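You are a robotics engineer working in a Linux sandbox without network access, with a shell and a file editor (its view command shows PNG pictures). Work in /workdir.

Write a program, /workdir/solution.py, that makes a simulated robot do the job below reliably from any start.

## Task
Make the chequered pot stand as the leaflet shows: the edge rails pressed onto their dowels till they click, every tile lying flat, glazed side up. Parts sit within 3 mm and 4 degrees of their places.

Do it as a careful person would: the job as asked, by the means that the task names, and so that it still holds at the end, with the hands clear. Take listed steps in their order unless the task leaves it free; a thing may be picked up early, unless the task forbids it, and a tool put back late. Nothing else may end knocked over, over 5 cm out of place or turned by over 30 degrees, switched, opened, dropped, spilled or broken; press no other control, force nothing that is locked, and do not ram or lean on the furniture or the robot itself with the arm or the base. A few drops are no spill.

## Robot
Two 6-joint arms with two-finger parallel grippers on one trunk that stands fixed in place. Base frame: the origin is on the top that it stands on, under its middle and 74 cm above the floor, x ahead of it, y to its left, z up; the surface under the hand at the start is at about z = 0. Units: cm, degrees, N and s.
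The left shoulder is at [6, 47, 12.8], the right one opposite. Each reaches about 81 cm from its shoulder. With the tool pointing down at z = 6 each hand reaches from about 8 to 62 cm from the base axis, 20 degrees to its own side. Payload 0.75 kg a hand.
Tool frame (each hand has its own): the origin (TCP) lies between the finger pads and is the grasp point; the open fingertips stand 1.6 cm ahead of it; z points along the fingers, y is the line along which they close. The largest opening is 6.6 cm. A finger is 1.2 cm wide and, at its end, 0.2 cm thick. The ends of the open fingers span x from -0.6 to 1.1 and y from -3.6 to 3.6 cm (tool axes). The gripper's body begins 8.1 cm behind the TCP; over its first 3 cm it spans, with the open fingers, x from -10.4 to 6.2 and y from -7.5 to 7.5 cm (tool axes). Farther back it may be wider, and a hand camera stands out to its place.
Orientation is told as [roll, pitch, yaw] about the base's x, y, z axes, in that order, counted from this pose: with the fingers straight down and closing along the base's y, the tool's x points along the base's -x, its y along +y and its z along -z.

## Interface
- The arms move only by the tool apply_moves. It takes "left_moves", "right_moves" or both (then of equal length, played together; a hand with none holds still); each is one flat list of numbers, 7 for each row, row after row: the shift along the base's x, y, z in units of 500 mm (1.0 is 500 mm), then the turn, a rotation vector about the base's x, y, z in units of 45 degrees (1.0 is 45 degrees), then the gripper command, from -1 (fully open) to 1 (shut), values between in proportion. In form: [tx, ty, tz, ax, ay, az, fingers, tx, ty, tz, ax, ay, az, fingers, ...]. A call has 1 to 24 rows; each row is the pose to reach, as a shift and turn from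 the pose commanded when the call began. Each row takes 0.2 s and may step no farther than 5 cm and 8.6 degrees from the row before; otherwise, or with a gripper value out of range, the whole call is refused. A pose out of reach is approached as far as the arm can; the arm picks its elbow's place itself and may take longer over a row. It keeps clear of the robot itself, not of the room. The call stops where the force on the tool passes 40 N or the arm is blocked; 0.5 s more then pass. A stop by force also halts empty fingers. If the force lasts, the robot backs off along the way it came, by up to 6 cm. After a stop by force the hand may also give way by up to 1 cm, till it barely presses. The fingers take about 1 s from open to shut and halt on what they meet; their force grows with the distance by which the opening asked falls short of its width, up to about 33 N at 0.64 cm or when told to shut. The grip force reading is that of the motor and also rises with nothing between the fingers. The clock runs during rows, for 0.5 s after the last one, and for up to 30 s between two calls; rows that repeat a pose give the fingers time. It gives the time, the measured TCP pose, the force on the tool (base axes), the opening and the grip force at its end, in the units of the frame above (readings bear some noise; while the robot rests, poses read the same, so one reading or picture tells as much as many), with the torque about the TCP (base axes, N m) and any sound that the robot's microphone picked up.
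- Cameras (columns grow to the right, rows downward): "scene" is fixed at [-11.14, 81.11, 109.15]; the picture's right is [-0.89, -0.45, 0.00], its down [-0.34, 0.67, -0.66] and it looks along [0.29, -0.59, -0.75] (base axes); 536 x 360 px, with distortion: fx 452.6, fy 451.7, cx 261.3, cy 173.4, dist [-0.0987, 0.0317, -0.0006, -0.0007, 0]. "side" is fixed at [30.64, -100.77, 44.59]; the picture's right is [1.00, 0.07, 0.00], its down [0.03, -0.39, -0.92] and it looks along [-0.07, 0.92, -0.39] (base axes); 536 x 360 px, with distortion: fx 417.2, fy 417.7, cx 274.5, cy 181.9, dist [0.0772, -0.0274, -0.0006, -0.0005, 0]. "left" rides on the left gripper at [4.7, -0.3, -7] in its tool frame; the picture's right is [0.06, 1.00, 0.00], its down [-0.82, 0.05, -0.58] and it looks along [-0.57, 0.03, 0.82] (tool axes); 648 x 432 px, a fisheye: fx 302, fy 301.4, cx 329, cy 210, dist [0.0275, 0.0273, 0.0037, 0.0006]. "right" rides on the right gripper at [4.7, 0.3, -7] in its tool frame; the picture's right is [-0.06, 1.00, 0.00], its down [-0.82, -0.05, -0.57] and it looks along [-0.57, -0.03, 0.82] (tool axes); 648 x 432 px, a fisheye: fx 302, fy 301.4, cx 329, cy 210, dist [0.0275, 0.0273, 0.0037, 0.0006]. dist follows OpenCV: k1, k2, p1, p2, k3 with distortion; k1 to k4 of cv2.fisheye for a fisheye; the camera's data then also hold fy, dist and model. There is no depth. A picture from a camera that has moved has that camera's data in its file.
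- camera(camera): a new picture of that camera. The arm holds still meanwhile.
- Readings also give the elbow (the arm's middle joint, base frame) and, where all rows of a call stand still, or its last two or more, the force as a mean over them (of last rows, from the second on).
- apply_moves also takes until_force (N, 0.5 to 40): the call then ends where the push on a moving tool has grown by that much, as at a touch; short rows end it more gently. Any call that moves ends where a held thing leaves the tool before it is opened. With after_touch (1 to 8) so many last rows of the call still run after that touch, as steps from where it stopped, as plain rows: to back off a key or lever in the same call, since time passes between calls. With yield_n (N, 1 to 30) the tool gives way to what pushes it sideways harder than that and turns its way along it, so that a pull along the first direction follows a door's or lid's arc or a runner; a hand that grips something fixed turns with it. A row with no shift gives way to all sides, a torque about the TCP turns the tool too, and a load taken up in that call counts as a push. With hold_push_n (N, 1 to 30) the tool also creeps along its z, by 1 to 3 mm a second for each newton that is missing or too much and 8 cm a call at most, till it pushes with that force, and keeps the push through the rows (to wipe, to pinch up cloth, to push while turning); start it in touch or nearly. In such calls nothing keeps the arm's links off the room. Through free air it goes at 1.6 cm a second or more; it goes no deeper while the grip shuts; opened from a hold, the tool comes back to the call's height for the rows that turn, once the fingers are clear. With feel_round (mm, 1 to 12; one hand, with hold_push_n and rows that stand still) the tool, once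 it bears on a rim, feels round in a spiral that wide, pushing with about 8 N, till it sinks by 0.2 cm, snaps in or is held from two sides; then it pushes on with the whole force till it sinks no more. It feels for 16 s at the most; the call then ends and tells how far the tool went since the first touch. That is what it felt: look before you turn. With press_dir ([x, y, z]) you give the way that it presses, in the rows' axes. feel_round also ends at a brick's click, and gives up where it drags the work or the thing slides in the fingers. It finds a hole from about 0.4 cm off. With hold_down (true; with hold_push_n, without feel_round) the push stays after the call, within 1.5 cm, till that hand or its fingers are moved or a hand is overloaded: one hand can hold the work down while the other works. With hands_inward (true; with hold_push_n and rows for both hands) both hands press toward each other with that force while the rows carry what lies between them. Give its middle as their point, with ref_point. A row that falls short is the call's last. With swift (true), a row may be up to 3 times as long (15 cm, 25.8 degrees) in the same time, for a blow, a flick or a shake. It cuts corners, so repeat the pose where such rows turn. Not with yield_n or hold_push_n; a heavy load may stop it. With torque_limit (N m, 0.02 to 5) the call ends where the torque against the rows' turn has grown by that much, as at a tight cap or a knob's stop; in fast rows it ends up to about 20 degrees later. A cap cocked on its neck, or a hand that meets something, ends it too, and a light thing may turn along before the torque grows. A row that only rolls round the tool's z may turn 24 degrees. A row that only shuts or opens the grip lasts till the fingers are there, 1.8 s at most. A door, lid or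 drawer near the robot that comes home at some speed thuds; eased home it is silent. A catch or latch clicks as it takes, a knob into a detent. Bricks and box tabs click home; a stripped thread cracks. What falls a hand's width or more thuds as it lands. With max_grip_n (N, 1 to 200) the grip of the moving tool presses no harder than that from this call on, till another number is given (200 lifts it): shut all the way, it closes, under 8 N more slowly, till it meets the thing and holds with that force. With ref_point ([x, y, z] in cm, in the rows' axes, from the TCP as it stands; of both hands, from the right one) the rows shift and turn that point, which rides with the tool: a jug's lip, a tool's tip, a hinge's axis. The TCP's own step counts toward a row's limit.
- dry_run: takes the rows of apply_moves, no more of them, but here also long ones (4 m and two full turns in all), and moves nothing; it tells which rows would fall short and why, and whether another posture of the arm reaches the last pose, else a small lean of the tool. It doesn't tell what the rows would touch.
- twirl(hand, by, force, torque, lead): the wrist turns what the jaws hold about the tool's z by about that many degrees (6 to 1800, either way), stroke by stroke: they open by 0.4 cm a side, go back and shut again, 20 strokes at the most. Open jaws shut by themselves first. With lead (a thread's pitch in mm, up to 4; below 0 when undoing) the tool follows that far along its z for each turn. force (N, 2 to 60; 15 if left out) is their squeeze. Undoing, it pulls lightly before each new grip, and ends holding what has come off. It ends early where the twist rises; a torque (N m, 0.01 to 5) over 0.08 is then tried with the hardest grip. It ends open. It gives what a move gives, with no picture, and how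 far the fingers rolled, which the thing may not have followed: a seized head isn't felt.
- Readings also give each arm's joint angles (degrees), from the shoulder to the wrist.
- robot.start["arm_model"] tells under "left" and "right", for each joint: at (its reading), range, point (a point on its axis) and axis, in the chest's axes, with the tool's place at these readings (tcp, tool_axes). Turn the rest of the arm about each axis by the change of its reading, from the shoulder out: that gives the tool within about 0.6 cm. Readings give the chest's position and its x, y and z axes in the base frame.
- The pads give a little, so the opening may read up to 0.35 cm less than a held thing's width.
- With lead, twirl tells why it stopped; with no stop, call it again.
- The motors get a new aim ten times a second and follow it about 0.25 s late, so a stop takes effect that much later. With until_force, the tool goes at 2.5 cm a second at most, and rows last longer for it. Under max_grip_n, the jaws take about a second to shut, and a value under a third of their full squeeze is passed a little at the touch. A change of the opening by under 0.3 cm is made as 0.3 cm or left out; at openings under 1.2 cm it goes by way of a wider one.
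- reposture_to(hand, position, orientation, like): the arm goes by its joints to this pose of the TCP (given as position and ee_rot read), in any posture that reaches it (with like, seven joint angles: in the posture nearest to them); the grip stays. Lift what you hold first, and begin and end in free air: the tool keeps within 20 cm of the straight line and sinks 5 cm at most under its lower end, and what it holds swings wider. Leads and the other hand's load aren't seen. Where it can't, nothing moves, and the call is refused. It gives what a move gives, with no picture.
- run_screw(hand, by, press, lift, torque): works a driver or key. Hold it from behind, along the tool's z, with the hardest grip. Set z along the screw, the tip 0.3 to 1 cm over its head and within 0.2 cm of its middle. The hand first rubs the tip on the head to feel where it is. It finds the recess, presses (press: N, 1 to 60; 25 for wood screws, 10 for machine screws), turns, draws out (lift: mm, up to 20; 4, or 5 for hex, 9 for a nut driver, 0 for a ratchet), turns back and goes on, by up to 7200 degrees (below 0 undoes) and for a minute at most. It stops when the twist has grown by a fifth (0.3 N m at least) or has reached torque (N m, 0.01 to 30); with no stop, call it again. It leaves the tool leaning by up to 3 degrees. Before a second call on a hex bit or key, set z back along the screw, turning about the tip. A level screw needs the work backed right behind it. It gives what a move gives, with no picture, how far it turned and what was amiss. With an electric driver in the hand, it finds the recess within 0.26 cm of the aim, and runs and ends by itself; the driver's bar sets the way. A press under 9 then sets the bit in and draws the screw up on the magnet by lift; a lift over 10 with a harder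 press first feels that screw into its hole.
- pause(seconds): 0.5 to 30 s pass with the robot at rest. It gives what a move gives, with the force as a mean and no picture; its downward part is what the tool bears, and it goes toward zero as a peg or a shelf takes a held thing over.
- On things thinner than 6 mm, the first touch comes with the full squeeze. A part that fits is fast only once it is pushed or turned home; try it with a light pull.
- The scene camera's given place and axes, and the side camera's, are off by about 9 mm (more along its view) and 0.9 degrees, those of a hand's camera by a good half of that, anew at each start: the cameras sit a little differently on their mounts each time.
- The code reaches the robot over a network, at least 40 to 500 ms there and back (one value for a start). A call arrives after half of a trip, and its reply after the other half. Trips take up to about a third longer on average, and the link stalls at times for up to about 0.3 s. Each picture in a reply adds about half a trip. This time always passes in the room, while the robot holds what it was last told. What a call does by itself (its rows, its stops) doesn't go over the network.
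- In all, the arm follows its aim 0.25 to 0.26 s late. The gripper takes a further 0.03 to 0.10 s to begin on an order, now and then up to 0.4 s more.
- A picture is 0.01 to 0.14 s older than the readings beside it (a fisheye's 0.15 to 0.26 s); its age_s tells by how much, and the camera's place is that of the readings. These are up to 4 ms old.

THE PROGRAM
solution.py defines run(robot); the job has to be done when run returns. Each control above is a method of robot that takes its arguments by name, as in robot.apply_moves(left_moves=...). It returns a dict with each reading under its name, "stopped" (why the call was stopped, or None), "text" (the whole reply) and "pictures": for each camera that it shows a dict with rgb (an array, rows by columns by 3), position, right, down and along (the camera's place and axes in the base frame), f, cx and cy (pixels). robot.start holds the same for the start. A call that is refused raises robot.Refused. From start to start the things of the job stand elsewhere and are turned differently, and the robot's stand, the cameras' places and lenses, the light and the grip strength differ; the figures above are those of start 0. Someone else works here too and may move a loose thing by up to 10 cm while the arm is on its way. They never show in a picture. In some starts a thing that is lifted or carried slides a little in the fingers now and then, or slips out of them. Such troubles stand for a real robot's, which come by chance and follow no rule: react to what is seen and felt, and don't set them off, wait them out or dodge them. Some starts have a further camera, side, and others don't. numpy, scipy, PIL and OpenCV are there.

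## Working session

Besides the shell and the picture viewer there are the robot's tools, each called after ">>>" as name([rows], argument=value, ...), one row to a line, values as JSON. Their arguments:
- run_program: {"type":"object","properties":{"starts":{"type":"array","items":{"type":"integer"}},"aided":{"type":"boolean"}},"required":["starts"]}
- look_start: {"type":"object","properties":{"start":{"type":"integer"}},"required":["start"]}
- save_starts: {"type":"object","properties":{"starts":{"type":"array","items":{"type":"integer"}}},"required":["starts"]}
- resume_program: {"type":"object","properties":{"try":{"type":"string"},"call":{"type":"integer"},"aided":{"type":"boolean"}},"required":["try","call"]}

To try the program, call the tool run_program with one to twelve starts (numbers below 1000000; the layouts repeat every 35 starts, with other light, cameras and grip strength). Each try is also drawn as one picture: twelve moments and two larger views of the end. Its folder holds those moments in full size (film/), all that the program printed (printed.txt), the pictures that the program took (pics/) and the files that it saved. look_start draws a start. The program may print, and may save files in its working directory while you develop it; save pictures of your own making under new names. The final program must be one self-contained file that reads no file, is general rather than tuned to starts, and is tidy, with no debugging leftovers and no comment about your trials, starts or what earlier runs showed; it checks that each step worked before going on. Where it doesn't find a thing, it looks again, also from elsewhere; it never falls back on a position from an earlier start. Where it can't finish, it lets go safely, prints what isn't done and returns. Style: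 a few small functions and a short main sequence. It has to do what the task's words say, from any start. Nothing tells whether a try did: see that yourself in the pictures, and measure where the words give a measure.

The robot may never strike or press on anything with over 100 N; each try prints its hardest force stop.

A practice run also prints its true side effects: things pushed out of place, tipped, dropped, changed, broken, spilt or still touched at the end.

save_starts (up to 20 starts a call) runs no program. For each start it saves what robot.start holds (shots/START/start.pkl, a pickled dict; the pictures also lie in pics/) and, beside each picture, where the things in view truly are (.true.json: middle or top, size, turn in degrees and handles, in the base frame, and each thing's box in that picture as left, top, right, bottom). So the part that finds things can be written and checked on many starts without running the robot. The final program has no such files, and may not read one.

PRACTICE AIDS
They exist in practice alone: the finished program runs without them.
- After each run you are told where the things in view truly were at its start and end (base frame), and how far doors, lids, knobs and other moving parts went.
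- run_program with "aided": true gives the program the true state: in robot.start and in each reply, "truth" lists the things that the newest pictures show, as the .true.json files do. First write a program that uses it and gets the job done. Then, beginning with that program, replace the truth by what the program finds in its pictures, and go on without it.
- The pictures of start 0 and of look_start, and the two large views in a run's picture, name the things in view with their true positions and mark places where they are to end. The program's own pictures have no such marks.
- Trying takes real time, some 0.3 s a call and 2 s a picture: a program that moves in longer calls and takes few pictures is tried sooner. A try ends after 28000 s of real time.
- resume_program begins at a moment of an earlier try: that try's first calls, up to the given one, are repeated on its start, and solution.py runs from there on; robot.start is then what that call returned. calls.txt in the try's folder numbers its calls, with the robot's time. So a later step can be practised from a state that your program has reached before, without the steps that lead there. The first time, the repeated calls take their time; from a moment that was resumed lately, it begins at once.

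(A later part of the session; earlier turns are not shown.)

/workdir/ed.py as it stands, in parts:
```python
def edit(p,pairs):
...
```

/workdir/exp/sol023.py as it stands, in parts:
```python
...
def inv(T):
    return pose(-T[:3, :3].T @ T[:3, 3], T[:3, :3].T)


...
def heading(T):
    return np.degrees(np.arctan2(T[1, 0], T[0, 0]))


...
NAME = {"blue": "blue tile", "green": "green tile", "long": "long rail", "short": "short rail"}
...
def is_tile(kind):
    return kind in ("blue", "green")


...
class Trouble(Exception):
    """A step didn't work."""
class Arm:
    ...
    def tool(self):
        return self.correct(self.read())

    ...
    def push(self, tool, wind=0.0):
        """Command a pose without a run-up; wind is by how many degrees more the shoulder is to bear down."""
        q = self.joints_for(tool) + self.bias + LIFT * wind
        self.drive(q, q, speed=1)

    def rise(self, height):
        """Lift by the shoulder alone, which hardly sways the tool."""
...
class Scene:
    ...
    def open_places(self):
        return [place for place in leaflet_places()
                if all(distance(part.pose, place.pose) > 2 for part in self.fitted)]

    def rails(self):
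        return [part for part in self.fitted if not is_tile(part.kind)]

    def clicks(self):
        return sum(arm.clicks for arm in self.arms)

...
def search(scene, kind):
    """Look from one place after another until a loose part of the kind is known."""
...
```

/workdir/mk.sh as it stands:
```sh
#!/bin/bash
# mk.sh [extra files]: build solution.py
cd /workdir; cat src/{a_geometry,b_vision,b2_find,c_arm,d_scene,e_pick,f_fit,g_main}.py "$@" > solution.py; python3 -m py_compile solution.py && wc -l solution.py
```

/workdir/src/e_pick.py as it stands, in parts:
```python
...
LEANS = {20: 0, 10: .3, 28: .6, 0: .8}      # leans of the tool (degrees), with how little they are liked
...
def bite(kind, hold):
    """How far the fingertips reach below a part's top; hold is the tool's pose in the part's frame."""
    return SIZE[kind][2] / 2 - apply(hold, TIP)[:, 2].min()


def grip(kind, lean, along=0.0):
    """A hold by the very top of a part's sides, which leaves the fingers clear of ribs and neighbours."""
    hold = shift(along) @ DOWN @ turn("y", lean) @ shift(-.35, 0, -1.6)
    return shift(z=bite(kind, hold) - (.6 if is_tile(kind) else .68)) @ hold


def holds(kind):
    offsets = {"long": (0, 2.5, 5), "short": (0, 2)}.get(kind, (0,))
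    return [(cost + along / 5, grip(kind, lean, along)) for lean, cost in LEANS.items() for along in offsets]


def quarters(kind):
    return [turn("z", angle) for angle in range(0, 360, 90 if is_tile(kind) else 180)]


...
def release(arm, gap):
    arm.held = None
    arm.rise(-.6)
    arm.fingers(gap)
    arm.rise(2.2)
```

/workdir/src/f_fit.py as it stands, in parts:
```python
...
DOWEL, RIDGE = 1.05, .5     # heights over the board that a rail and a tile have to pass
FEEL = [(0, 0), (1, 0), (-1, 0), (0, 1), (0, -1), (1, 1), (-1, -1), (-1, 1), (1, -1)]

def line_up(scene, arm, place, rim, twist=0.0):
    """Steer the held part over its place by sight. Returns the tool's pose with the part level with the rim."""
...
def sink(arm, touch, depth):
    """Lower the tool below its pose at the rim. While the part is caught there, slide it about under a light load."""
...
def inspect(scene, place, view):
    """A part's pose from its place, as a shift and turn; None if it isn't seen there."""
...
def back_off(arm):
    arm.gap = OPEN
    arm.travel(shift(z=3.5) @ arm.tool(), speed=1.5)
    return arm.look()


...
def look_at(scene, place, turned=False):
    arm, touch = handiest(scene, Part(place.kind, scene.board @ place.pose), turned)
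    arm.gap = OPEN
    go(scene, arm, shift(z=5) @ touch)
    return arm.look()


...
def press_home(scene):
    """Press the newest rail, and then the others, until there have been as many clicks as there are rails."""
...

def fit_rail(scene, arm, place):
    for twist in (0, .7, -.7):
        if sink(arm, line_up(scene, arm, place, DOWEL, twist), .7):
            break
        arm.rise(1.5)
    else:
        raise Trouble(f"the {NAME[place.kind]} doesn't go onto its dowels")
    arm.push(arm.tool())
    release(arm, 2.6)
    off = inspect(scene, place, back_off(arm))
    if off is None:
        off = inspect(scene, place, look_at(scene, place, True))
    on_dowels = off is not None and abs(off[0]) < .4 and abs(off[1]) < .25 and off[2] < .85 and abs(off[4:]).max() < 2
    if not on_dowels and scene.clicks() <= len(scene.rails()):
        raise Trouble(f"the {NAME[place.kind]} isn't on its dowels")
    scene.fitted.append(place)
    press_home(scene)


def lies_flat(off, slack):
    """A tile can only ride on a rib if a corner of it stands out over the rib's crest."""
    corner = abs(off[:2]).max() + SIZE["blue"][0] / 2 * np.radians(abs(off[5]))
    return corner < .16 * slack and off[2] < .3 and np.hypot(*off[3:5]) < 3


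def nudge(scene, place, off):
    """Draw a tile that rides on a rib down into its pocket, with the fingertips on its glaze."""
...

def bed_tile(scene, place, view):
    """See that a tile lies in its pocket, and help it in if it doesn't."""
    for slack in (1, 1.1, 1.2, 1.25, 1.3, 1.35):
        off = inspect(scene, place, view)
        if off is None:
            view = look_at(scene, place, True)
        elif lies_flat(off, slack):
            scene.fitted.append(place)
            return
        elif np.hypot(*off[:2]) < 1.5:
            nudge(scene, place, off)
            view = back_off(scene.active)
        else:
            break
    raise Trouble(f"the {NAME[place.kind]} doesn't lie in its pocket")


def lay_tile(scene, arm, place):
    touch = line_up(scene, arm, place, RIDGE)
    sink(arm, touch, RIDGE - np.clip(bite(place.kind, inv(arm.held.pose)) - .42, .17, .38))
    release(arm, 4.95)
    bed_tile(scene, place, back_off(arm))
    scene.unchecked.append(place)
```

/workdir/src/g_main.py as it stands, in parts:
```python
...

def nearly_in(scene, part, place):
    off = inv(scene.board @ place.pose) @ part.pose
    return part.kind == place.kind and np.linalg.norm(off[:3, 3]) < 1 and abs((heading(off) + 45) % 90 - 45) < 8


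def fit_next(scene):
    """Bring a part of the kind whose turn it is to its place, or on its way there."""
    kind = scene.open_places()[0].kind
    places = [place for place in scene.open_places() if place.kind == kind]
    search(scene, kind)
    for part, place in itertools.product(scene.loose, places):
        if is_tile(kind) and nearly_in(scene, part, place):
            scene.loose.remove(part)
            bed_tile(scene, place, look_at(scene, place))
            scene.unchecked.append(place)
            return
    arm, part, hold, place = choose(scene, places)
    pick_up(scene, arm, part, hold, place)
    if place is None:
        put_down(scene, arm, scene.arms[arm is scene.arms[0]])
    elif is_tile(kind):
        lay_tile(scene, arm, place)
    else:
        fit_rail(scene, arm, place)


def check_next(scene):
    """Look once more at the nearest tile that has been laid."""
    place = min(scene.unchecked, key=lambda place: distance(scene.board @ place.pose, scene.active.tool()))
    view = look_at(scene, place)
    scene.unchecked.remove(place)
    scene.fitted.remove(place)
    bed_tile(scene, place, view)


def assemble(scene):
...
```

```bash
cd /workdir && cp -r src src_023 && python3 - <<'E'
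from ed import edit
edit('e_pick.py',[(('def holds(kind):','def quarters'),'''def holds(kind):
    """(how little it is liked, hold). A rail is best held off its middle, where the camera sees a hole close by."""
    offsets = {"long": {3: 0, 5: .5, 0: 2}, "short": {0: 0, 2: .4}}.get(kind, {0: 0})
    return [(cost + extra, grip(kind, lean, along)) for lean, cost in LEANS.items() for along, extra in offsets.items()]


''')])
edit('f_fit.py',[
('FEEL = [(0, 0), (1, 0), (-1, 0), (0, 1), (0, -1), (1, 1), (-1, -1), (-1, 1), (1, -1)]',
 'FEEL = [(0, 0), (1, 0), (-1, 0), (0, 1), (0, -1), (1, 1), (2.2, 0), (1, -1), (-1, -1), (-2.2, 0), (-1, 1)]'),
(('def fit_rail(','def lies_flat'),'''def seat_rail(scene, place, view):
    """Press a rail home if it sits on its dowels. Tells whether it does."""
    off = inspect(scene, place, view)
    if off is None:
        off = inspect(scene, place, look_at(scene, place, True))
    in_line = off is not None and abs(off[0]) < .4 and abs(off[1]) < .25 and abs(off[5]) < 2
    if not in_line and scene.clicks() <= len(scene.rails()):
        return False
    scene.fitted.append(place)
    press_home(scene)
    if scene.clicks() < len(scene.rails()):
        off = inspect(scene, place, look_at(scene, place))
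        if off is None or off[2] > .7 or abs(off[4]) > 2:
            scene.fitted.remove(place)
    return place in scene.fitted


def fit_rail(scene, arm, place):
    for twist in (0, .7, -.7):
        if sink(arm, line_up(scene, arm, place, DOWEL, twist), .7):
            break
        arm.rise(1.5)
    else:
        raise Trouble(f"the {NAME[place.kind]} doesn't go onto its dowels")
    arm.push(arm.tool())
    release(arm, 2.6)
    if not seat_rail(scene, place, back_off(arm)):
        raise Trouble(f"the {NAME[place.kind]} isn't on its dowels")


'''),
(('def bed_tile(',None),'''def bed_tile(scene, place, view):
    """Help a tile into its pocket if it isn't quite in. Tells whether it lies there."""
    for slack in (1, 1.1, 1.2, 1.25, 1.3, 1.35):
        off = inspect(scene, place, view)
        if off is None:
            view = look_at(scene, place, True)
        elif lies_flat(off, slack):
            scene.fitted.append(place)
            return True
        elif np.hypot(*off[:2]) < 1.5:
            nudge(scene, place, off)
            view = back_off(scene.active)
        else:
            break
    return False


def lay_tile(scene, arm, place):
    touch = line_up(scene, arm, place, RIDGE)
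    sink(arm, touch, RIDGE - np.clip(bite(place.kind, inv(arm.held.pose)) - .42, .17, .38))
    release(arm, 4.95)
    if not bed_tile(scene, place, back_off(arm)):
        raise Trouble(f"the {NAME[place.kind]} doesn't lie in its pocket")
    scene.unchecked.append(place)
''')])
edit('g_main.py',[(('def nearly_in(','    arm, part, hold, place = choose'),'''def nearly_in(scene, part, place):
    offs = [inv(scene.board @ place.pose @ Q) @ part.pose for Q in quarters(place.kind)]
    return part.kind == place.kind and any(np.linalg.norm(off[:3, 3]) < 1.3 and abs(heading(off)) < 8 for off in offs)


def finish(scene, part, place):
    """Work in a part that already lies over its place, without lifting it. Tells whether that worked."""
    view = look_at(scene, place)
    scene.loose.remove(part)
    if not (bed_tile if is_tile(part.kind) else seat_rail)(scene, place, view):
        scene.loose.append(part)
        return False
    if is_tile(part.kind):
        scene.unchecked.append(place)
    return True


def fit_next(scene):
    """Bring a part of the kind whose turn it is to its place, or on its way there."""
    kind = scene.open_places()[0].kind
    places = [place for place in scene.open_places() if place.kind == kind]
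    search(scene, kind)
    if any(nearly_in(scene, *pair) and finish(scene, *pair) for pair in itertools.product(scene.loose, places)):
        return
'''),
('''    scene.fitted.remove(place)
    bed_tile(scene, place, view)
''','''    scene.fitted.remove(place)
    if not bed_tile(scene, place, view):
        raise Trouble(f"a {NAME[place.kind]} has come out of its pocket")
''')])
E
python3 exp/plancheck.py
```

```text
50.70798707008362 20 1300
[ 7.6  4.5 30.   7.8] (33, 'carry', 'short', 0, 206)
[13.4  9.6 21.  10.1] (33, 'park')
[17.2  4.5 44.   9. ] (19, 'to', 'blue', np.float64(0.2))
[17.2  9.3 18.   6.7] (0, 'carry', 'short', np.float64(1.9), -52)
[17.2  9.3 18.   6.7] (3, 'carry', 'short', np.float64(1.9), -52)
[17.2  9.3 18.   6.7] (5, 'carry', 'short', np.float64(1.9), -52)
[32.8  0.6 18.   8.4] (0, 'carry', 'green', np.float64(0.1), -49)
[34.8  1.1 33.   4.1] (0, 'to', 'green', np.float64(0.9))
[32.5  1.3 18.   7.6] (2, 'carry', 'blue', np.float64(0.6), -104)
[35.3  1.4 23.   7.7] (24, 'carry', 'blue', np.float64(0.7), 114)
[34.5  1.5 17.   7.4] (10, 'to', 'green', np.float64(0.3))
[40.7  1.5 18.   7.4] (28, 'carry', 'blue', np.float64(0.6), 104)
[21.   8.6 16.  10.3] (33, 'to', 'blue', np.float64(0.5))
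[13.4  9.6 21.  10.1] (33, 'park')
[34.5  9.6 19.  10.1] (2, 'park')
[np.float64(1.9), np.float64(1.9), np.float64(1.9), np.float64(1.9), np.float64(1.9), np.float64(1.9), np.float64(2.2), np.float64(2.9), np.float64(3.2), np.float64(3.2)]
[65, 65, 65, 65, 78, 78, 78, 78, 171, 206]
[(4, 'carry', 'blue', np.float64(1.5), 137), (19, 'carry', 'long', np.float64(1.6), 171), (33, 'carry', 'short', 0, 206)]
```

```bash
cd /workdir && ./mk.sh exp/dbg.py && cp solution.py exp/sol024.py
```

```text
1525 solution.py
```

>>> run_program(starts=[7,9,10,11,12,13,14,15,16,17,19,33], aided=true)

```text
start 7: the program ran to its end; ended at 1035 s after 562 calls; force stops 0; side effects: none; picture: runs/024_start7/film.png
truly, at the start (base frame, cm): blue tile middle [18.5, 33.7, 1.7], turned 137.0 degrees; green tile middle [34.8, 42.5, 1.8], turned -34.0 degrees; blue tile middle [16.3, -13.1, 1.2], turned 109.0 degrees; green tile middle [15.0, -22.5, 0.6], turned 6.0 degrees; blue tile middle [32.5, 33.5, 1.8], turned -87.0 degrees; green tile middle [32.5, -35.5, 1.8], turned -89.0 degrees; blue tile middle [35.2, -26.6, 1.8], turned 77.0 degrees; green tile middle [25.0, 43.5, 1.8], turned -155.0 degrees; blue tile middle [32.5, 25.5, 1.8], turned -91.0 degrees; green tile middle [32.5, -19.5, 1.8], turned -92.0 degrees; blue tile middle [20.6, -40.5, 1.7], turned -108.0 degrees; green tile middle [20.9, 15.7, 1.8], turned -125.0 degrees; long edge rail middle [41.5, 32.8, 1.8], turned -90.0 degrees; long edge rail middle [47.0, 32.8, 1.8], turned -90.0 degrees; short edge rail middle [41.5, -27.0, 1.8], turned 0.0 degrees; short edge rail middle [47.0, -27.0, 1.8], turned 0.0 degrees
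truly, at the end (base frame, cm): blue tile middle [31.4, 12.9, 3.4], turned 179.0 degrees; green tile middle [36.6, 12.9, 3.4], turned -91.0 degrees; blue tile middle [41.7, 2.4, 3.4], turned -1.0 degrees; green tile middle [36.5, 2.4, 3.4], turned -1.0 degrees; blue tile middle [36.6, 7.7, 3.4], turned -91.0 degrees; green tile middle [41.6, -2.8, 3.4], turned -1.0 degrees; blue tile middle [36.5, -2.8, 3.4], turned 89.0 degrees; green tile middle [41.8, 7.6, 3.4], turned 89.0 degrees; blue tile middle [41.9, 12.8, 3.4], turned -91.0 degrees; green tile middle [31.3, -2.7, 3.4], turned -91.0 degrees; blue tile middle [20.5, -40.6, 1.6], turned -106.0 degrees; green tile middle [31.4, 7.7, 3.4], turned -91.0 degrees; long edge rail middle [45.5, 4.9, 3.4], turned -91.0 degrees; long edge rail middle [27.7, 5.1, 3.4], turned -91.0 degrees; short edge rail middle [36.7, 16.5, 3.4], turned -91.0 degrees; short edge rail middle [36.4, -6.5, 3.4], turned 89.0 degrees

start 9: the program ran to its end; ended at 914 s after 503 calls; force stops 0; side effects: none; picture: runs/024_start9/film.png
truly, at the start (base frame, cm): blue tile middle [16.2, 19.6, 1.2], turned -36.0 degrees; green tile middle [35.4, 35.7, 1.8], turned -8.0 degrees; blue tile middle [21.3, -10.3, 1.8], turned 73.0 degrees; green tile middle [21.2, -21.0, 1.8], turned -74.0 degrees; blue tile middle [34.5, 23.8, 1.8], turned -16.0 degrees; green tile middle [32.5, -41.0, 1.8], turned 177.0 degrees; blue tile middle [42.1, -50.4, 1.7], turned 9.0 degrees; green tile middle [16.5, 9.8, 1.3], turned 66.0 degrees; blue tile middle [32.5, 15.5, 1.8], turned -91.0 degrees; green tile middle [32.5, -29.5, 1.8], turned -92.0 degrees; blue tile middle [25.2, -34.2, 1.8], turned 30.0 degrees; green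 tile middle [17.3, 32.3, 1.3], turned 177.0 degrees; long edge rail middle [41.5, 22.8, 1.8], turned -90.0 degrees; long edge rail middle [47.0, 22.8, 1.8], turned -90.0 degrees; short edge rail middle [41.5, -37.0, 1.8], turned 0.0 degrees; short edge rail middle [47.0, -37.0, 1.8], turned 0.0 degrees
truly, at the end (base frame, cm): blue tile middle [31.6, 3.0, 3.4], turned 0.0 degrees; green tile middle [31.6, -2.3, 3.4], turned -90.0 degrees; blue tile middle [36.8, -12.7, 3.4], turned 90.0 degrees; green tile middle [31.6, -12.7, 3.4], turned -90.0 degrees; blue tile middle [42.0, 2.9, 3.4], turned -90.0 degrees; green tile middle [36.8, -7.5, 3.4], turned -180.0 degrees; blue tile middle [31.7, -7.5, 3.4], turned 90.0 degrees; green tile middle [36.8, 2.9, 3.4], turned 180.0 degrees; blue tile middle [36.8, -2.2, 3.4], turned -90.0 degrees; green tile middle [42.0, -12.6, 3.4], turned -90.0 degrees; blue tile middle [42.1, -7.4, 3.4], turned 90.0 degrees; green tile middle [42.0, -2.3, 3.4], turned -90.0 degrees; long edge rail middle [45.7, -4.8, 3.4], turned 90.0 degrees; long edge rail middle [27.9, -4.9, 3.4], turned -90.0 degrees; short edge rail middle [36.8, 6.6, 3.4], turned 90.0 degrees; short edge rail middle [36.8, -16.4, 3.4], turned 90.0 degrees

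start 10: the program ran to its end; ended at 965 s after 526 calls; force stops 0; side effects: none; picture: runs/024_start10/film.png
truly, at the start (base frame, cm): blue tile middle [17.5, 19.4, 1.4], turned -81.0 degrees; green tile middle [33.0, 34.4, 1.8], turned 81.0 degrees; blue tile middle [24.0, -38.7, 1.8], turned 176.0 degrees; green tile middle [17.0, -5.8, 1.3], turned 29.0 degrees; blue tile middle [35.9, 24.6, 1.8], turned -92.0 degrees; green tile middle [34.9, -49.3, 1.8], turned 28.0 degrees; blue tile middle [32.5, -37.5, 1.8], turned -87.0 degrees; green tile middle [16.6, 12.1, 1.2], turned -91.0 degrees; blue tile middle [31.2, 18.1, 1.8], turned 95.0 degrees; green tile middle [36.8, -26.9, 1.8], turned 95.0 degrees; blue tile middle [21.9, -25.3, 1.8], turned -80.0 degrees; green tile middle [3.2, 22.8, 0.6], turned -161.0 degrees; long edge rail middle [41.5, 22.8, 1.8], turned -90.0 degrees; long edge rail middle [47.0, 22.8, 1.8], turned -90.0 degrees; short edge rail middle [41.5, -37.0, 1.8], turned 0.0 degrees; short edge rail middle [47.0, -37.0, 1.8], turned 0.0 degrees
truly, at the end (base frame, cm): blue tile middle [31.5, 3.1, 3.4], turned -90.0 degrees; green tile middle [31.5, -2.1, 3.4], turned 1.0 degrees; blue tile middle [42.0, -7.3, 3.4], turned -180.0 degrees; green tile middle [31.5, -12.5, 3.4], turned 0.0 degrees; blue tile middle [36.7, -2.1, 3.4], turned -180.0 degrees; green tile middle [41.9, -12.5, 3.4], turned 90.0 degrees; blue tile middle [31.5, -7.3, 3.4], turned -90.0 degrees; green tile middle [36.7, 3.1, 3.4], turned 0.0 degrees; blue tile middle [42.0, 3.1, 3.4], turned 90.0 degrees; green tile middle [36.7, -7.3, 3.4], turned 90.0 degrees; blue tile middle [36.7, -12.5, 3.4], turned -90.0 degrees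; green tile middle [41.9, -2.1, 3.4], turned -90.0 degrees; long edge rail middle [45.7, -4.7, 3.4], turned -90.0 degrees; long edge rail middle [27.9, -4.7, 3.4], turned -90.0 degrees; short edge rail middle [36.7, 6.8, 3.4], turned 90.0 degrees; short edge rail middle [36.8, -16.2, 3.4], turned 90.0 degrees

start 11: the program ran to its end; ended at 1010 s after 557 calls; force stops 0; side effects: none; picture: runs/024_start11/film.png
truly, at the start (base frame, cm): blue tile middle [23.2, 16.6, 1.8], turned 90.0 degrees; green tile middle [32.3, 34.7, 1.8], turned 133.0 degrees; blue tile middle [18.7, -3.2, 1.7], turned -26.0 degrees; green tile middle [16.1, -20.2, 1.2], turned -134.0 degrees; blue tile middle [32.7, 27.2, 1.8], turned 10.0 degrees; green tile middle [38.5, -49.9, 1.8], turned 69.0 degrees; blue tile middle [35.3, -38.1, 1.8], turned -106.0 degrees; green tile middle [18.7, 6.9, 1.7], turned -67.0 degrees; blue tile middle [35.8, 16.4, 1.8], turned -177.0 degrees; green tile middle [32.5, -29.5, 1.8], turned -92.0 degrees; blue tile middle [22.1, -32.3, 1.8], turned -72.0 degrees; green tile middle [12.5, 25.2, 0.6], turned 12.0 degrees; long edge rail middle [41.5, 22.8, 1.8], turned -90.0 degrees; long edge rail middle [47.0, 22.8, 1.8], turned -90.0 degrees; short edge rail middle [41.5, -37.0, 1.8], turned 0.0 degrees; short edge rail middle [47.0, -37.0, 1.8], turned 0.0 degrees
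truly, at the end (base frame, cm): blue tile middle [31.4, 3.1, 3.4], turned 90.0 degrees; green tile middle [31.4, -2.1, 3.4], turned 91.0 degrees; blue tile middle [31.5, -7.4, 3.4], turned -89.0 degrees; green tile middle [36.7, -7.3, 3.4], turned -180.0 degrees; blue tile middle [41.9, 3.1, 3.4], turned -89.0 degrees; green tile middle [42.0, -12.4, 3.4], turned 91.0 degrees; blue tile middle [42.0, -7.2, 3.4], turned 1.0 degrees; green tile middle [41.8, -2.0, 3.4], turned 1.0 degrees; blue tile middle [36.6, -2.1, 3.4], turned -179.0 degrees; green tile middle [31.6, -12.6, 3.4], turned -89.0 degrees; blue tile middle [36.8, -12.5, 3.4], turned -90.0 degrees; green tile middle [36.6, 3.1, 3.4], turned 1.0 degrees; long edge rail middle [27.8, -4.8, 3.4], turned -89.0 degrees; long edge rail middle [45.6, -4.6, 3.4], turned -89.0 degrees; short edge rail middle [36.6, 6.8, 3.4], turned 91.0 degrees; short edge rail middle [36.8, -16.2, 3.4], turned 91.0 degrees

start 12: the program ran to its end; ended at 941 s after 497 calls; force stops 0; side effects: none; picture: runs/024_start12/film.png
truly, at the start (base frame, cm): blue tile middle [20.6, 20.7, 1.8], turned 82.0 degrees; green tile middle [32.5, 41.5, 1.8], turned -86.0 degrees; blue tile middle [19.2, -18.1, 1.8], turned 154.0 degrees; green tile middle [15.7, -28.5, 0.6], turned 103.0 degrees; blue tile middle [32.5, 33.5, 1.8], turned -88.0 degrees; green tile middle [36.1, -39.2, 1.8], turned 106.0 degrees; blue tile middle [32.7, -31.9, 1.8], turned -159.0 degrees; green tile middle [12.0, 9.1, 0.6], turned 122.0 degrees; blue tile middle [32.5, 25.5, 1.8], turned -91.0 degrees; green tile middle [32.5, -19.5, 1.8], turned -92.0 degrees; blue tile middle [22.0, -7.4, 1.8], turned 67.0 degrees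; green tile middle [22.4, 45.2, 1.8], turned -46.0 degrees; long edge rail middle [41.5, 32.8, 1.8], turned -90.0 degrees; long edge rail middle [47.0, 32.8, 1.8], turned -90.0 degrees; short edge rail middle [41.5, -27.0, 1.8], turned 0.0 degrees; short edge rail middle [47.0, -27.0, 1.8], turned 0.0 degrees
truly, at the end (base frame, cm): blue tile middle [41.9, 13.0, 3.4], turned 90.0 degrees; green tile middle [36.6, 13.0, 3.4], turned -90.0 degrees; blue tile middle [36.8, -2.7, 3.4], turned -180.0 degrees; green tile middle [31.5, -2.7, 3.4], turned 90.0 degrees; blue tile middle [36.7, 7.7, 3.4], turned -90.0 degrees; green tile middle [41.9, -2.7, 3.4], turned -179.0 degrees; blue tile middle [42.0, 2.5, 3.4], turned -180.0 degrees; green tile middle [41.9, 7.8, 3.4], turned -180.0 degrees; blue tile middle [31.4, 12.9, 3.4], turned -90.0 degrees; green tile middle [36.7, 2.5, 3.4], turned -90.0 degrees; blue tile middle [31.6, 2.6, 3.4], turned 90.0 degrees; green tile middle [31.5, 7.8, 3.4], turned -90.0 degrees; long edge rail middle [45.6, 5.2, 3.4], turned -90.0 degrees; long edge rail middle [27.8, 5.1, 3.4], turned -90.0 degrees; short edge rail middle [36.7, 16.7, 3.4], turned 90.0 degrees; short edge rail middle [36.8, -6.3, 3.4], turned 90.0 degrees

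start 13: the program ran to its end; ended at 1128 s after 575 calls; force stops 0; side effects: none; picture: runs/024_start13/film.png
truly, at the start (base frame, cm): blue tile middle [19.4, 9.9, 1.8], turned 150.0 degrees; green tile middle [34.2, 45.1, 1.8], turned 97.0 degrees; blue tile middle [17.8, -5.5, 1.4], turned -94.0 degrees; green tile middle [21.5, -27.5, 1.8], turned -124.0 degrees; blue tile middle [32.5, 33.5, 1.8], turned -88.0 degrees; green tile middle [38.2, -40.7, 1.6], turned 63.0 degrees; blue tile middle [35.2, -27.7, 1.8], turned 60.0 degrees; green tile middle [19.2, 25.3, 1.8], turned 96.0 degrees; blue tile middle [32.5, 25.5, 1.8], turned -91.0 degrees; green tile middle [32.5, -19.5, 1.8], turned -92.0 degrees; blue tile middle [16.6, -15.2, 1.2], turned -165.0 degrees; green tile middle [21.7, 43.2, 1.8], turned 101.0 degrees; long edge rail middle [41.5, 32.8, 1.8], turned -90.0 degrees; long edge rail middle [47.0, 32.8, 1.8], turned -90.0 degrees; short edge rail middle [41.5, -27.0, 1.8], turned 0.0 degrees; short edge rail middle [47.0, -27.0, 1.8], turned 0.0 degrees
truly, at the end (base frame, cm): blue tile middle [42.0, 2.5, 3.4], turned 90.0 degrees; green tile middle [31.6, 7.7, 3.4], turned 90.0 degrees; blue tile middle [36.8, 7.7, 3.4], turned -90.0 degrees; green tile middle [36.7, 2.5, 3.4], turned -90.0 degrees; blue tile middle [41.9, 12.8, 3.4], turned -90.0 degrees; green tile middle [31.6, -2.8, 3.4], turned 180.0 degrees; blue tile middle [31.6, 2.5, 3.4], turned 90.0 degrees; green tile middle [42.0, 7.6, 3.4], turned 0.0 degrees; blue tile middle [31.6, 12.9, 3.4], turned -90.0 degrees; green tile middle [41.9, -2.7, 3.4], turned 0.0 degrees; blue tile middle [36.7, -2.8, 3.4], turned 90.0 degrees; green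 tile middle [36.7, 12.9, 3.4], turned 90.0 degrees; long edge rail middle [45.7, 5.1, 3.4], turned -90.0 degrees; long edge rail middle [27.9, 5.1, 3.4], turned -90.0 degrees; short edge rail middle [36.7, 16.6, 3.4], turned 90.0 degrees; short edge rail middle [36.8, -6.4, 3.4], turned 90.0 degrees

start 14: the program ran to its end; ended at 1152 s after 630 calls; force stops 1, the hardest at 40 N; side effects: none; picture: runs/024_start14/film.png
truly, at the start (base frame, cm): blue tile middle [11.1, 25.6, 0.6], turned 14.0 degrees; green tile middle [33.9, 44.1, 1.8], turned 0.0 degrees; blue tile middle [18.4, -16.5, 1.6], turned 155.0 degrees; green tile middle [20.9, 2.7, 1.8], turned 115.0 degrees; blue tile middle [32.5, 33.5, 1.8], turned -87.0 degrees; green tile middle [34.5, -41.3, 1.4], turned 72.0 degrees; blue tile middle [32.1, -32.4, 1.8], turned 54.0 degrees; green tile middle [28.5, 22.3, 1.8], turned 70.0 degrees; blue tile middle [52.2, 30.8, 1.4], turned 4.0 degrees; green tile middle [32.5, -19.5, 1.8], turned -92.0 degrees; blue tile middle [20.3, -28.2, 1.8], turned 110.0 degrees; green tile middle [20.1, 41.2, 1.8], turned 168.0 degrees; long edge rail middle [41.5, 32.8, 1.8], turned -90.0 degrees; long edge rail middle [47.0, 32.8, 1.8], turned -90.0 degrees; short edge rail middle [41.5, -27.0, 1.8], turned 0.0 degrees; short edge rail middle [47.0, -27.0, 1.8], turned 0.0 degrees
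truly, at the end (base frame, cm): blue tile middle [42.0, 12.8, 3.4], turned 0.0 degrees; green tile middle [36.7, 12.9, 3.4], turned 0.0 degrees; blue tile middle [36.7, -2.8, 3.4], turned 0.0 degrees; green tile middle [41.9, 7.7, 3.4], turned -180.0 degrees; blue tile middle [36.8, 7.7, 3.4], turned -90.0 degrees; green tile middle [31.5, -2.7, 3.4], turned 90.0 degrees; blue tile middle [41.9, 2.5, 3.4], turned 0.0 degrees; green tile middle [31.5, 7.7, 3.4], turned 90.0 degrees; blue tile middle [31.5, 12.9, 3.4], turned 0.0 degrees; green tile middle [41.9, -2.7, 3.4], turned -90.0 degrees; blue tile middle [31.6, 2.5, 3.4], turned -180.0 degrees; green tile middle [36.7, 2.4, 3.4], turned 0.0 degrees; long edge rail middle [45.6, 5.1, 3.4], turned -90.0 degrees; long edge rail middle [27.8, 5.0, 3.4], turned -90.0 degrees; short edge rail middle [36.7, 16.6, 3.4], turned 90.0 degrees; short edge rail middle [36.8, -6.4, 3.4], turned 90.0 degrees

start 15: the program ran to its end; ended at 1197 s after 596 calls; force stops 0; side effects: none; picture: runs/024_start15/film.png
truly, at the start (base frame, cm): blue tile middle [18.5, 35.2, 1.7], turned -47.0 degrees; green tile middle [33.6, 35.6, 1.8], turned -150.0 degrees; blue tile middle [9.0, -29.0, 0.6], turned -29.0 degrees; green tile middle [9.6, -17.9, 0.6], turned 29.0 degrees; blue tile middle [32.5, 23.5, 1.8], turned -87.0 degrees; green tile middle [37.2, -49.2, 1.8], turned -95.0 degrees; blue tile middle [32.5, -37.5, 1.8], turned -87.0 degrees; green tile middle [19.5, -0.7, 1.8], turned -86.0 degrees; blue tile middle [32.5, 15.5, 1.8], turned -91.0 degrees; green tile middle [33.7, -27.7, 1.8], turned 42.0 degrees; blue tile middle [25.3, -51.0, 1.5], turned 71.0 degrees; green tile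 middle [11.9, 21.6, 0.6], turned -93.0 degrees; long edge rail middle [41.5, 22.8, 1.8], turned -90.0 degrees; long edge rail middle [47.0, 22.8, 1.8], turned -90.0 degrees; short edge rail middle [41.5, -37.0, 1.8], turned 0.0 degrees; short edge rail middle [47.0, -37.0, 1.8], turned 0.0 degrees
truly, at the end (base frame, cm): blue tile middle [36.9, -2.8, 3.4], turned 90.0 degrees; green tile middle [36.8, 2.5, 3.4], turned 180.0 degrees; blue tile middle [31.6, -8.0, 3.4], turned -90.0 degrees; green tile middle [36.8, -7.9, 3.4], turned 0.0 degrees; blue tile middle [42.0, 2.5, 3.4], turned 180.0 degrees; green tile middle [31.6, -13.2, 3.4], turned 0.0 degrees; blue tile middle [36.8, -13.1, 3.4], turned -90.0 degrees; green tile middle [42.0, -13.1, 3.4], turned -90.0 degrees; blue tile middle [31.6, 2.5, 3.4], turned -90.0 degrees; green tile middle [42.0, -2.8, 3.4], turned 90.0 degrees; blue tile middle [42.0, -8.0, 3.4], turned 180.0 degrees; green tile middle [31.6, -2.7, 3.4], turned -90.0 degrees; long edge rail middle [45.7, -5.4, 3.4], turned -90.0 degrees; long edge rail middle [27.9, -5.3, 3.4], turned -90.0 degrees; short edge rail middle [36.8, 6.2, 3.4], turned 90.0 degrees; short edge rail middle [36.8, -16.8, 3.4], turned 90.0 degrees

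start 16: the program crashed; ended at 1214 s after 648 calls; force stops 0; side effects: none; picture: runs/024_start16/film.png
truly, at the start (base frame, cm): blue tile middle [14.4, 24.4, 0.6], turned -112.0 degrees; green tile middle [33.1, 35.5, 1.8], turned -150.0 degrees; blue tile middle [17.4, -32.3, 1.4], turned 75.0 degrees; green tile middle [17.0, -13.2, 1.2], turned -91.0 degrees; blue tile middle [31.2, 26.1, 1.8], turned 136.0 degrees; green tile middle [32.2, -47.0, 1.8], turned -14.0 degrees; blue tile middle [32.5, -37.5, 1.8], turned -87.0 degrees; green tile middle [19.4, 10.6, 1.8], turned -71.0 degrees; blue tile middle [35.9, 17.3, 1.8], turned -116.0 degrees; green tile middle [32.5, -29.5, 1.8], turned -92.0 degrees; blue tile middle [17.7, -22.4, 1.4], turned -10.0 degrees; green tile middle [18.3, 2.3, 1.6], turned 93.0 degrees; long edge rail middle [41.5, 22.8, 1.8], turned -90.0 degrees; long edge rail middle [47.0, 22.8, 1.8], turned -90.0 degrees; short edge rail middle [41.5, -37.0, 1.8], turned 0.0 degrees; short edge rail middle [47.0, -37.0, 1.8], turned 0.0 degrees
truly, at the end (base frame, cm): blue tile middle [31.6, 3.2, 3.4], turned -89.0 degrees; green tile middle [36.8, 3.2, 3.4], turned -179.0 degrees; blue tile middle [36.9, -12.3, 3.4], turned 1.0 degrees; green tile middle [37.0, -7.1, 3.4], turned -179.0 degrees; blue tile middle [42.1, 3.3, 3.4], turned 91.0 degrees; green tile middle [42.1, -12.4, 3.4], turned 1.0 degrees; blue tile middle [42.1, -7.1, 3.4], turned 1.0 degrees; green tile middle [22.4, 1.3, 1.8], turned -79.0 degrees; blue tile middle [36.9, -2.0, 3.4], turned 91.0 degrees; green tile middle [42.0, -1.9, 3.4], turned 0.0 degrees; blue tile middle [31.7, -7.1, 3.4], turned 1.0 degrees; green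 tile middle [31.7, -12.4, 3.4], turned 90.0 degrees; long edge rail middle [28.0, -4.6, 3.4], turned -89.0 degrees; long edge rail middle [45.8, -4.5, 3.4], turned -90.0 degrees; short edge rail middle [37.0, -16.1, 3.4], turned 90.0 degrees; short edge rail middle [36.8, 6.9, 3.4], turned -90.0 degrees
Traceback (most recent call last):
  File "solution.py", line 1407, in persist
    if not step(scene):
           ~~~~^^^^^^^
  File "solution.py", line 1489, in g
    r=f(*a,**k)
  File "solution.py", line 1369, in assemble
    fit_next(scene)
    ~~~~~~~~^^^^^^^
  File "solution.py", line 1347, in fit_next
    pick_up(scene, arm, part, hold, place)
    ~~~~~~~^^^^^^^^^^^^^^^^^^^^^^^^^^^^^^^
  File "solution.py", line 1489, in g
    r=f(*a,**k)
  File "solution.py", line 1051, in pick_up
    see_again(scene, arm, part)
    ~~~~~~~~~^^^^^^^^^^^^^^^^^^
  File "solution.py", line 1010, in see_again
    raise Trouble(f"the {NAME[part.kind]} isn't where it was")
<run_path>.Trouble: the green tile isn't where it was

During handling of the above exception, another exception occurred:

Traceback (most recent call last):
  File "solution.py", line 1523, in run
    try: _run(Rb(robot))
         ~~~~^^^^^^^^^^^
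  File "solution.py", line 1437, in run
    persist(scene, step)
    ~~~~~~~^^^^^^^^^^^^^
  File "solution.py", line 1411, in persist
    print(f"Setback: {trouble}.")
    ~~~~~^^^^^^^^^^^^^^^^^^^^^^^^
  File "solution.py", line 1451, in print
    if NT[0]>10: raise RuntimeError('dev trouble cap')
                 ^^^^^^^^^^^^^^^^^^^^^^^^^^^^^^^^^^^^^
RuntimeError: dev trouble cap

start 17: the program ran to its end; ended at 1086 s after 567 calls; force stops 0; side effects: none; picture: runs/024_start17/film.png
truly, at the start (base frame, cm): blue tile middle [24.9, 21.9, 1.8], turned 33.0 degrees; green tile middle [31.7, 39.7, 1.8], turned -137.0 degrees; blue tile middle [16.8, -4.3, 1.3], turned 39.0 degrees; green tile middle [8.3, -20.5, 0.6], turned -56.0 degrees; blue tile middle [32.5, 28.5, 1.8], turned -88.0 degrees; green tile middle [41.3, -45.3, 1.7], turned -36.0 degrees; blue tile middle [34.5, -34.8, 1.8], turned -6.0 degrees; green tile middle [17.2, 34.0, 1.4], turned 123.0 degrees; blue tile middle [32.5, 20.5, 1.8], turned -91.0 degrees; green tile middle [35.1, -22.7, 1.8], turned 119.0 degrees; blue tile middle [6.1, -29.4, 0.6], turned -122.0 degrees; green tile middle [16.6, 17.1, 1.3], turned 160.0 degrees; long edge rail middle [41.5, 27.8, 1.8], turned -90.0 degrees; long edge rail middle [47.0, 27.8, 1.8], turned -90.0 degrees; short edge rail middle [41.5, -32.0, 1.8], turned 0.0 degrees; short edge rail middle [47.0, -32.0, 1.8], turned 0.0 degrees
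truly, at the end (base frame, cm): blue tile middle [31.4, 8.0, 3.4], turned 2.0 degrees; green tile middle [36.5, 8.1, 3.4], turned -178.0 degrees; blue tile middle [42.1, -2.1, 3.4], turned -88.0 degrees; green tile middle [36.8, -2.3, 3.4], turned -178.0 degrees; blue tile middle [36.7, 2.9, 3.4], turned -178.0 degrees; green tile middle [31.8, -7.7, 3.4], turned 2.0 degrees; blue tile middle [37.0, -7.4, 3.4], turned 2.0 degrees; green tile middle [41.9, 3.1, 3.4], turned -88.0 degrees; blue tile middle [41.7, 8.2, 3.4], turned -178.0 degrees; green tile middle [42.2, -7.3, 3.4], turned 92.0 degrees; blue tile middle [31.6, -2.5, 3.4], turned -178.0 degrees; green tile middle [31.5, 2.8, 3.4], turned -178.0 degrees; long edge rail middle [45.7, 0.6, 3.4], turned -88.0 degrees; long edge rail middle [27.9, 0.0, 3.4], turned -88.0 degrees; short edge rail middle [37.2, -11.2, 3.4], turned 92.0 degrees; short edge rail middle [36.4, 11.8, 3.4], turned 92.0 degrees

start 19: the program ran to its end; ended at 1025 s after 566 calls; force stops 0; side effects: none; picture: runs/024_start19/film.png
truly, at the start (base frame, cm): blue tile middle [12.0, 32.7, 0.6], turned -148.0 degrees; green tile middle [31.1, 43.2, 1.8], turned 128.0 degrees; blue tile middle [18.5, 3.7, 1.7], turned -166.0 degrees; green tile middle [20.5, -36.1, 1.8], turned -146.0 degrees; blue tile middle [36.6, 34.0, 1.8], turned 170.0 degrees; green tile middle [30.9, -40.4, 1.7], turned 154.0 degrees; blue tile middle [52.0, -28.6, 1.5], turned -2.0 degrees; green tile middle [21.1, 10.9, 1.8], turned -86.0 degrees; blue tile middle [31.5, 26.6, 1.8], turned -113.0 degrees; green tile middle [32.5, -19.5, 1.8], turned -92.0 degrees; blue tile middle [11.0, -13.0, 0.6], turned -91.0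 degrees; green tile middle [19.8, 20.2, 1.8], turned 77.0 degrees; long edge rail middle [41.5, 32.8, 1.8], turned -90.0 degrees; long edge rail middle [47.0, 32.8, 1.8], turned -90.0 degrees; short edge rail middle [41.5, -27.0, 1.8], turned 0.0 degrees; short edge rail middle [47.0, -27.0, 1.8], turned 0.0 degrees
truly, at the end (base frame, cm): blue tile middle [36.9, 7.5, 3.4], turned -90.0 degrees; green tile middle [42.2, 7.5, 3.4], turned -180.0 degrees; blue tile middle [42.2, 2.4, 3.4], turned -90.0 degrees; green tile middle [31.8, -2.8, 3.4], turned -180.0 degrees; blue tile middle [42.2, 12.7, 3.4], turned -180.0 degrees; green tile middle [37.0, 2.4, 3.4], turned -90.0 degrees; blue tile middle [31.8, 2.4, 3.4], turned 0.0 degrees; green tile middle [31.8, 7.6, 3.4], turned -90.0 degrees; blue tile middle [31.8, 12.7, 3.4], turned -90.0 degrees; green tile middle [42.2, -2.8, 3.4], turned 0.0 degrees; blue tile middle [37.0, -2.9, 3.4], turned 180.0 degrees; green tile middle [37.0, 12.8, 3.4], turned 90.0 degrees; long edge rail middle [45.9, 5.0, 3.4], turned -90.0 degrees; long edge rail middle [28.1, 5.0, 3.4], turned -90.0 degrees; short edge rail middle [37.0, 16.5, 3.4], turned 90.0 degrees; short edge rail middle [37.0, -6.5, 3.4], turned 90.0 degrees

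start 33: the program ran to its end; ended at 964 s after 497 calls; force stops 0; side effects: none; picture: runs/024_start33/film.png
truly, at the start (base frame, cm): blue tile middle [14.5, 30.6, 0.6], turned -122.0 degrees; green tile middle [34.0, 49.8, 1.8], turned 99.0 degrees; blue tile middle [5.8, -12.7, 0.6], turned 134.0 degrees; green tile middle [30.3, -34.2, 1.8], turned 24.0 degrees; blue tile middle [52.1, 34.1, 1.4], turned -88.0 degrees; green tile middle [52.4, -29.9, 1.4], turned -87.0 degrees; blue tile middle [42.1, -34.6, 1.8], turned -66.0 degrees; green tile middle [18.0, 17.4, 1.5], turned 133.0 degrees; blue tile middle [32.5, 30.5, 1.8], turned -91.0 degrees; green tile middle [32.5, -14.5, 1.8], turned -92.0 degrees; blue tile middle [12.0, -23.7, 0.6], turned -141.0 degrees; green tile middle [24.1, 52.5, 1.4], turned 149.0 degrees; long edge rail middle [41.5, 37.8, 1.8], turned -90.0 degrees; long edge rail middle [47.0, 37.8, 1.8], turned -90.0 degrees; short edge rail middle [41.5, -22.0, 1.8], turned 0.0 degrees; short edge rail middle [47.0, -22.0, 1.8], turned 0.0 degrees
truly, at the end (base frame, cm): blue tile middle [14.5, 30.6, 0.6], turned -122.0 degrees; green tile middle [34.0, 49.8, 1.8], turned 99.0 degrees; blue tile middle [5.8, -12.7, 0.6], turned 134.0 degrees; green tile middle [30.3, -34.2, 1.8], turned 24.0 degrees; blue tile middle [52.1, 34.1, 1.4], turned -88.0 degrees; green tile middle [52.4, -29.9, 1.4], turned -87.0 degrees; blue tile middle [42.1, -34.6, 1.8], turned -66.0 degrees; green tile middle [18.0, 17.4, 1.5], turned 133.0 degrees; blue tile middle [32.5, 30.5, 1.8], turned -91.0 degrees; green tile middle [32.5, -14.5, 1.8], turned -92.0 degrees; blue tile middle [12.0, -23.7, 0.6], turned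 -141.0 degrees; green tile middle [24.1, 52.5, 1.4], turned 149.0 degrees; long edge rail middle [41.5, 37.8, 1.8], turned -90.0 degrees; long edge rail middle [47.0, 37.8, 1.8], turned -90.0 degrees; short edge rail middle [41.5, -22.0, 1.8], turned 0.0 degrees; short edge rail middle [47.0, -22.0, 1.8], turned 0.0 degrees
```

```bash
cd /workdir; for s in 7 9 10 11 12 13 14 15 16 17 19 33; do echo "== $s"; grep -E 'PRINT|NUDGED|!!.*(stop|force|reach|pop|thud)|sink False|Trace' runs/024_start$s/out.txt | cut -c1-150; done
```

```text
== 7
[300 554.2]    !! None stopped in row 5 (right hand): the held thing left the tool; the commanded pose is now the measured one
[300 554.2] PRINT Setback: stopped in row 5 (right hand): the held thing left the tool; the commanded pose is now the measured one.
[301 554.7]    !! None stopped in row 1 (right hand): the held thing left the tool; the commanded pose is now the measured one
[301 554.7] PRINT Setback: stopped in row 1 (right hand): the held thing left the tool; the commanded pose is now the measured one.
[329 609.1] PRINT Setback: no arm can bring a blue tile to its place.
[335 624.7] PRINT Setback: no arm can bring a blue tile to its place.
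[342 635.6] PRINT Setback: no arm can bring a blue tile to its place.
[457 848.0]    !! None stopped in row 4 (right hand): the held thing left the tool; the commanded pose is now the measured one
[457 848.0] PRINT Setback: stopped in row 4 (right hand): the held thing left the tool; the commanded pose is now the measured one.
[562 1034.9] PRINT All rails have clicked and all tiles lie flat.
== 9
[2 7.7]    !! None stopped in row 19 (left hand): the arm was blocked; the commanded pose is now the measured one
[2 7.7] PRINT Setback: stopped in row 19 (left hand): the arm was blocked; the commanded pose is now the measured one.
[6 12.3]    !! left hand out of reach, approached as far as the arm can row 2 (row 2: joint 3, 5 at its end (1 is at the shoulder); short by 1.0 cm an
[6 12.3] PRINT Setback: left hand out of reach, approached as far as the arm can.
[503 913.6] PRINT All rails have clicked and all tiles lie flat.
== 10
[51 114.0]    !! None stopped in row 6 (left hand): the held thing left the tool; the commanded pose is now the measured one
[51 114.0] PRINT Setback: stopped in row 6 (left hand): the held thing left the tool; the commanded pose is now the measured one.
[269 499.9]   NUDGED
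[379 707.6] PRINT Setback: the fingers missed the green tile.
[526 964.6] PRINT All rails have clicked and all tiles lie flat.
== 11
[363 665.1]   NUDGED
[557 1009.6] PRINT All rails have clicked and all tiles lie flat.
== 12
[497 940.5] PRINT All rails have clicked and all tiles lie flat.
== 13
[379 745.4]    !! None stopped in row 6 (left hand): the held thing left the tool; the commanded pose is now the measured one
[379 745.4] PRINT Setback: stopped in row 6 (left hand): the held thing left the tool; the commanded pose is now the measured one.
[519 1017.5] PRINT Setback: the green tile doesn't sit well in the fingers.
[520 1019.3]    !! None stopped in row 1 (right hand): the held thing left the tool; the commanded pose is now the measured one
[520 1019.3] PRINT Setback: stopped in row 1 (right hand): the held thing left the tool; the commanded pose is now the measured one.
[575 1127.5] PRINT All rails have clicked and all tiles lie flat.
== 14
[218 409.8]    !! None stopped in row 5 (left hand): the held thing left the tool; the commanded pose is now the measured one
[218 409.8] PRINT Setback: stopped in row 5 (left hand): the held thing left the tool; the commanded pose is now the measured one.
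[395 754.0]    !! pop 
[574 1050.7]    !! None stopped in row 2 (left hand): the force on the tool passed its limit at 40 N (the readings are from after the stop); the comma
[574 1050.7] PRINT Setback: stopped in row 2 (left hand): the force on the tool passed its limit at 40 N (the readings are from after the stop); the c
[630 1151.4] PRINT All rails have clicked and all tiles lie flat.
== 15
[104 211.8]    !! None stopped in row 5 (left hand): the held thing left the tool; the commanded pose is now the measured one
[104 211.8] PRINT Setback: stopped in row 5 (left hand): the held thing left the tool; the commanded pose is now the measured one.
[112 229.8] PRINT Setback: the long rail isn't where it was.
[575 1155.9]    !! left hand out of reach, approached as far as the arm can row 1 (row 1: the arm is stretched; short by 0.8 cm and 2.0 degrees)
[575 1155.9] PRINT Setback: left hand out of reach, approached as far as the arm can.
[596 1197.3] PRINT All rails have clicked and all tiles lie flat.
== 16
[321 592.9]    !! None stopped in row 11 (left hand): the held thing left the tool; the commanded pose is now the measured one
[321 592.9] PRINT Setback: stopped in row 11 (left hand): the held thing left the tool; the commanded pose is now the measured one.
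[346 643.8]    !! None stopped in row 5 (left hand): the held thing left the tool; the commanded pose is now the measured one
[346 643.8] PRINT Setback: stopped in row 5 (left hand): the held thing left the tool; the commanded pose is now the measured one.
[388 720.8]    !! None stopped in row 10 (left hand): the held thing left the tool; the commanded pose is now the measured one
[388 720.8] PRINT Setback: stopped in row 10 (left hand): the held thing left the tool; the commanded pose is now the measured one.
[475 877.9]   NUDGED
[530 985.9] PRINT Setback: the green tile isn't where it was.
[546 1017.1] PRINT Setback: the green tile isn't where it was.
[561 1045.7] PRINT Setback: the green tile isn't where it was.
[580 1087.7] PRINT Setback: the fingers missed the green tile.
[596 1117.3] PRINT Setback: the green tile isn't where it was.
[612 1146.2] PRINT Setback: the fingers missed the green tile.
[632 1186.6] PRINT Setback: the fingers missed the green tile.
[648 1214.2] PRINT Setback: the green tile isn't where it was.
[648 1214.2] Traceback (most recent call last):
Traceback (most recent call last):
== 17
[48 107.8] PRINT Setback: the long rail isn't where it was.
[567 1085.8] PRINT All rails have clicked and all tiles lie flat.
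== 19
[283 512.4] PRINT Setback: the blue tile isn't where it was.
[355 643.1] PRINT Setback: the blue tile lies awkwardly.
[566 1024.8] PRINT All rails have clicked and all tiles lie flat.
== 33
[61 120.7] PRINT Setback: the hand cameras' views of the board don't agree.
[123 240.6] PRINT Setback: the hand cameras' views of the board don't agree.
[185 360.1] PRINT Setback: the hand cameras' views of the board don't agree.
[247 480.2] PRINT Setback: the hand cameras' views of the board don't agree.
[309 599.9] PRINT Setback: the hand cameras' views of the board don't agree.
[371 719.4] PRINT Setback: the hand cameras' views of the board don't agree.
[433 839.4] PRINT Setback: the hand cameras' views of the board don't agree.
[495 959.1] PRINT Setback: the hand cameras' views of the board don't agree.
[495 959.1] PRINT Giving up: the work doesn't get on.
[497 964.1] PRINT Not done: 6 x blue tile not fitted, 6 x green tile not fitted, 2 x long rail not fitted, 2 x short rail not fitted.
```

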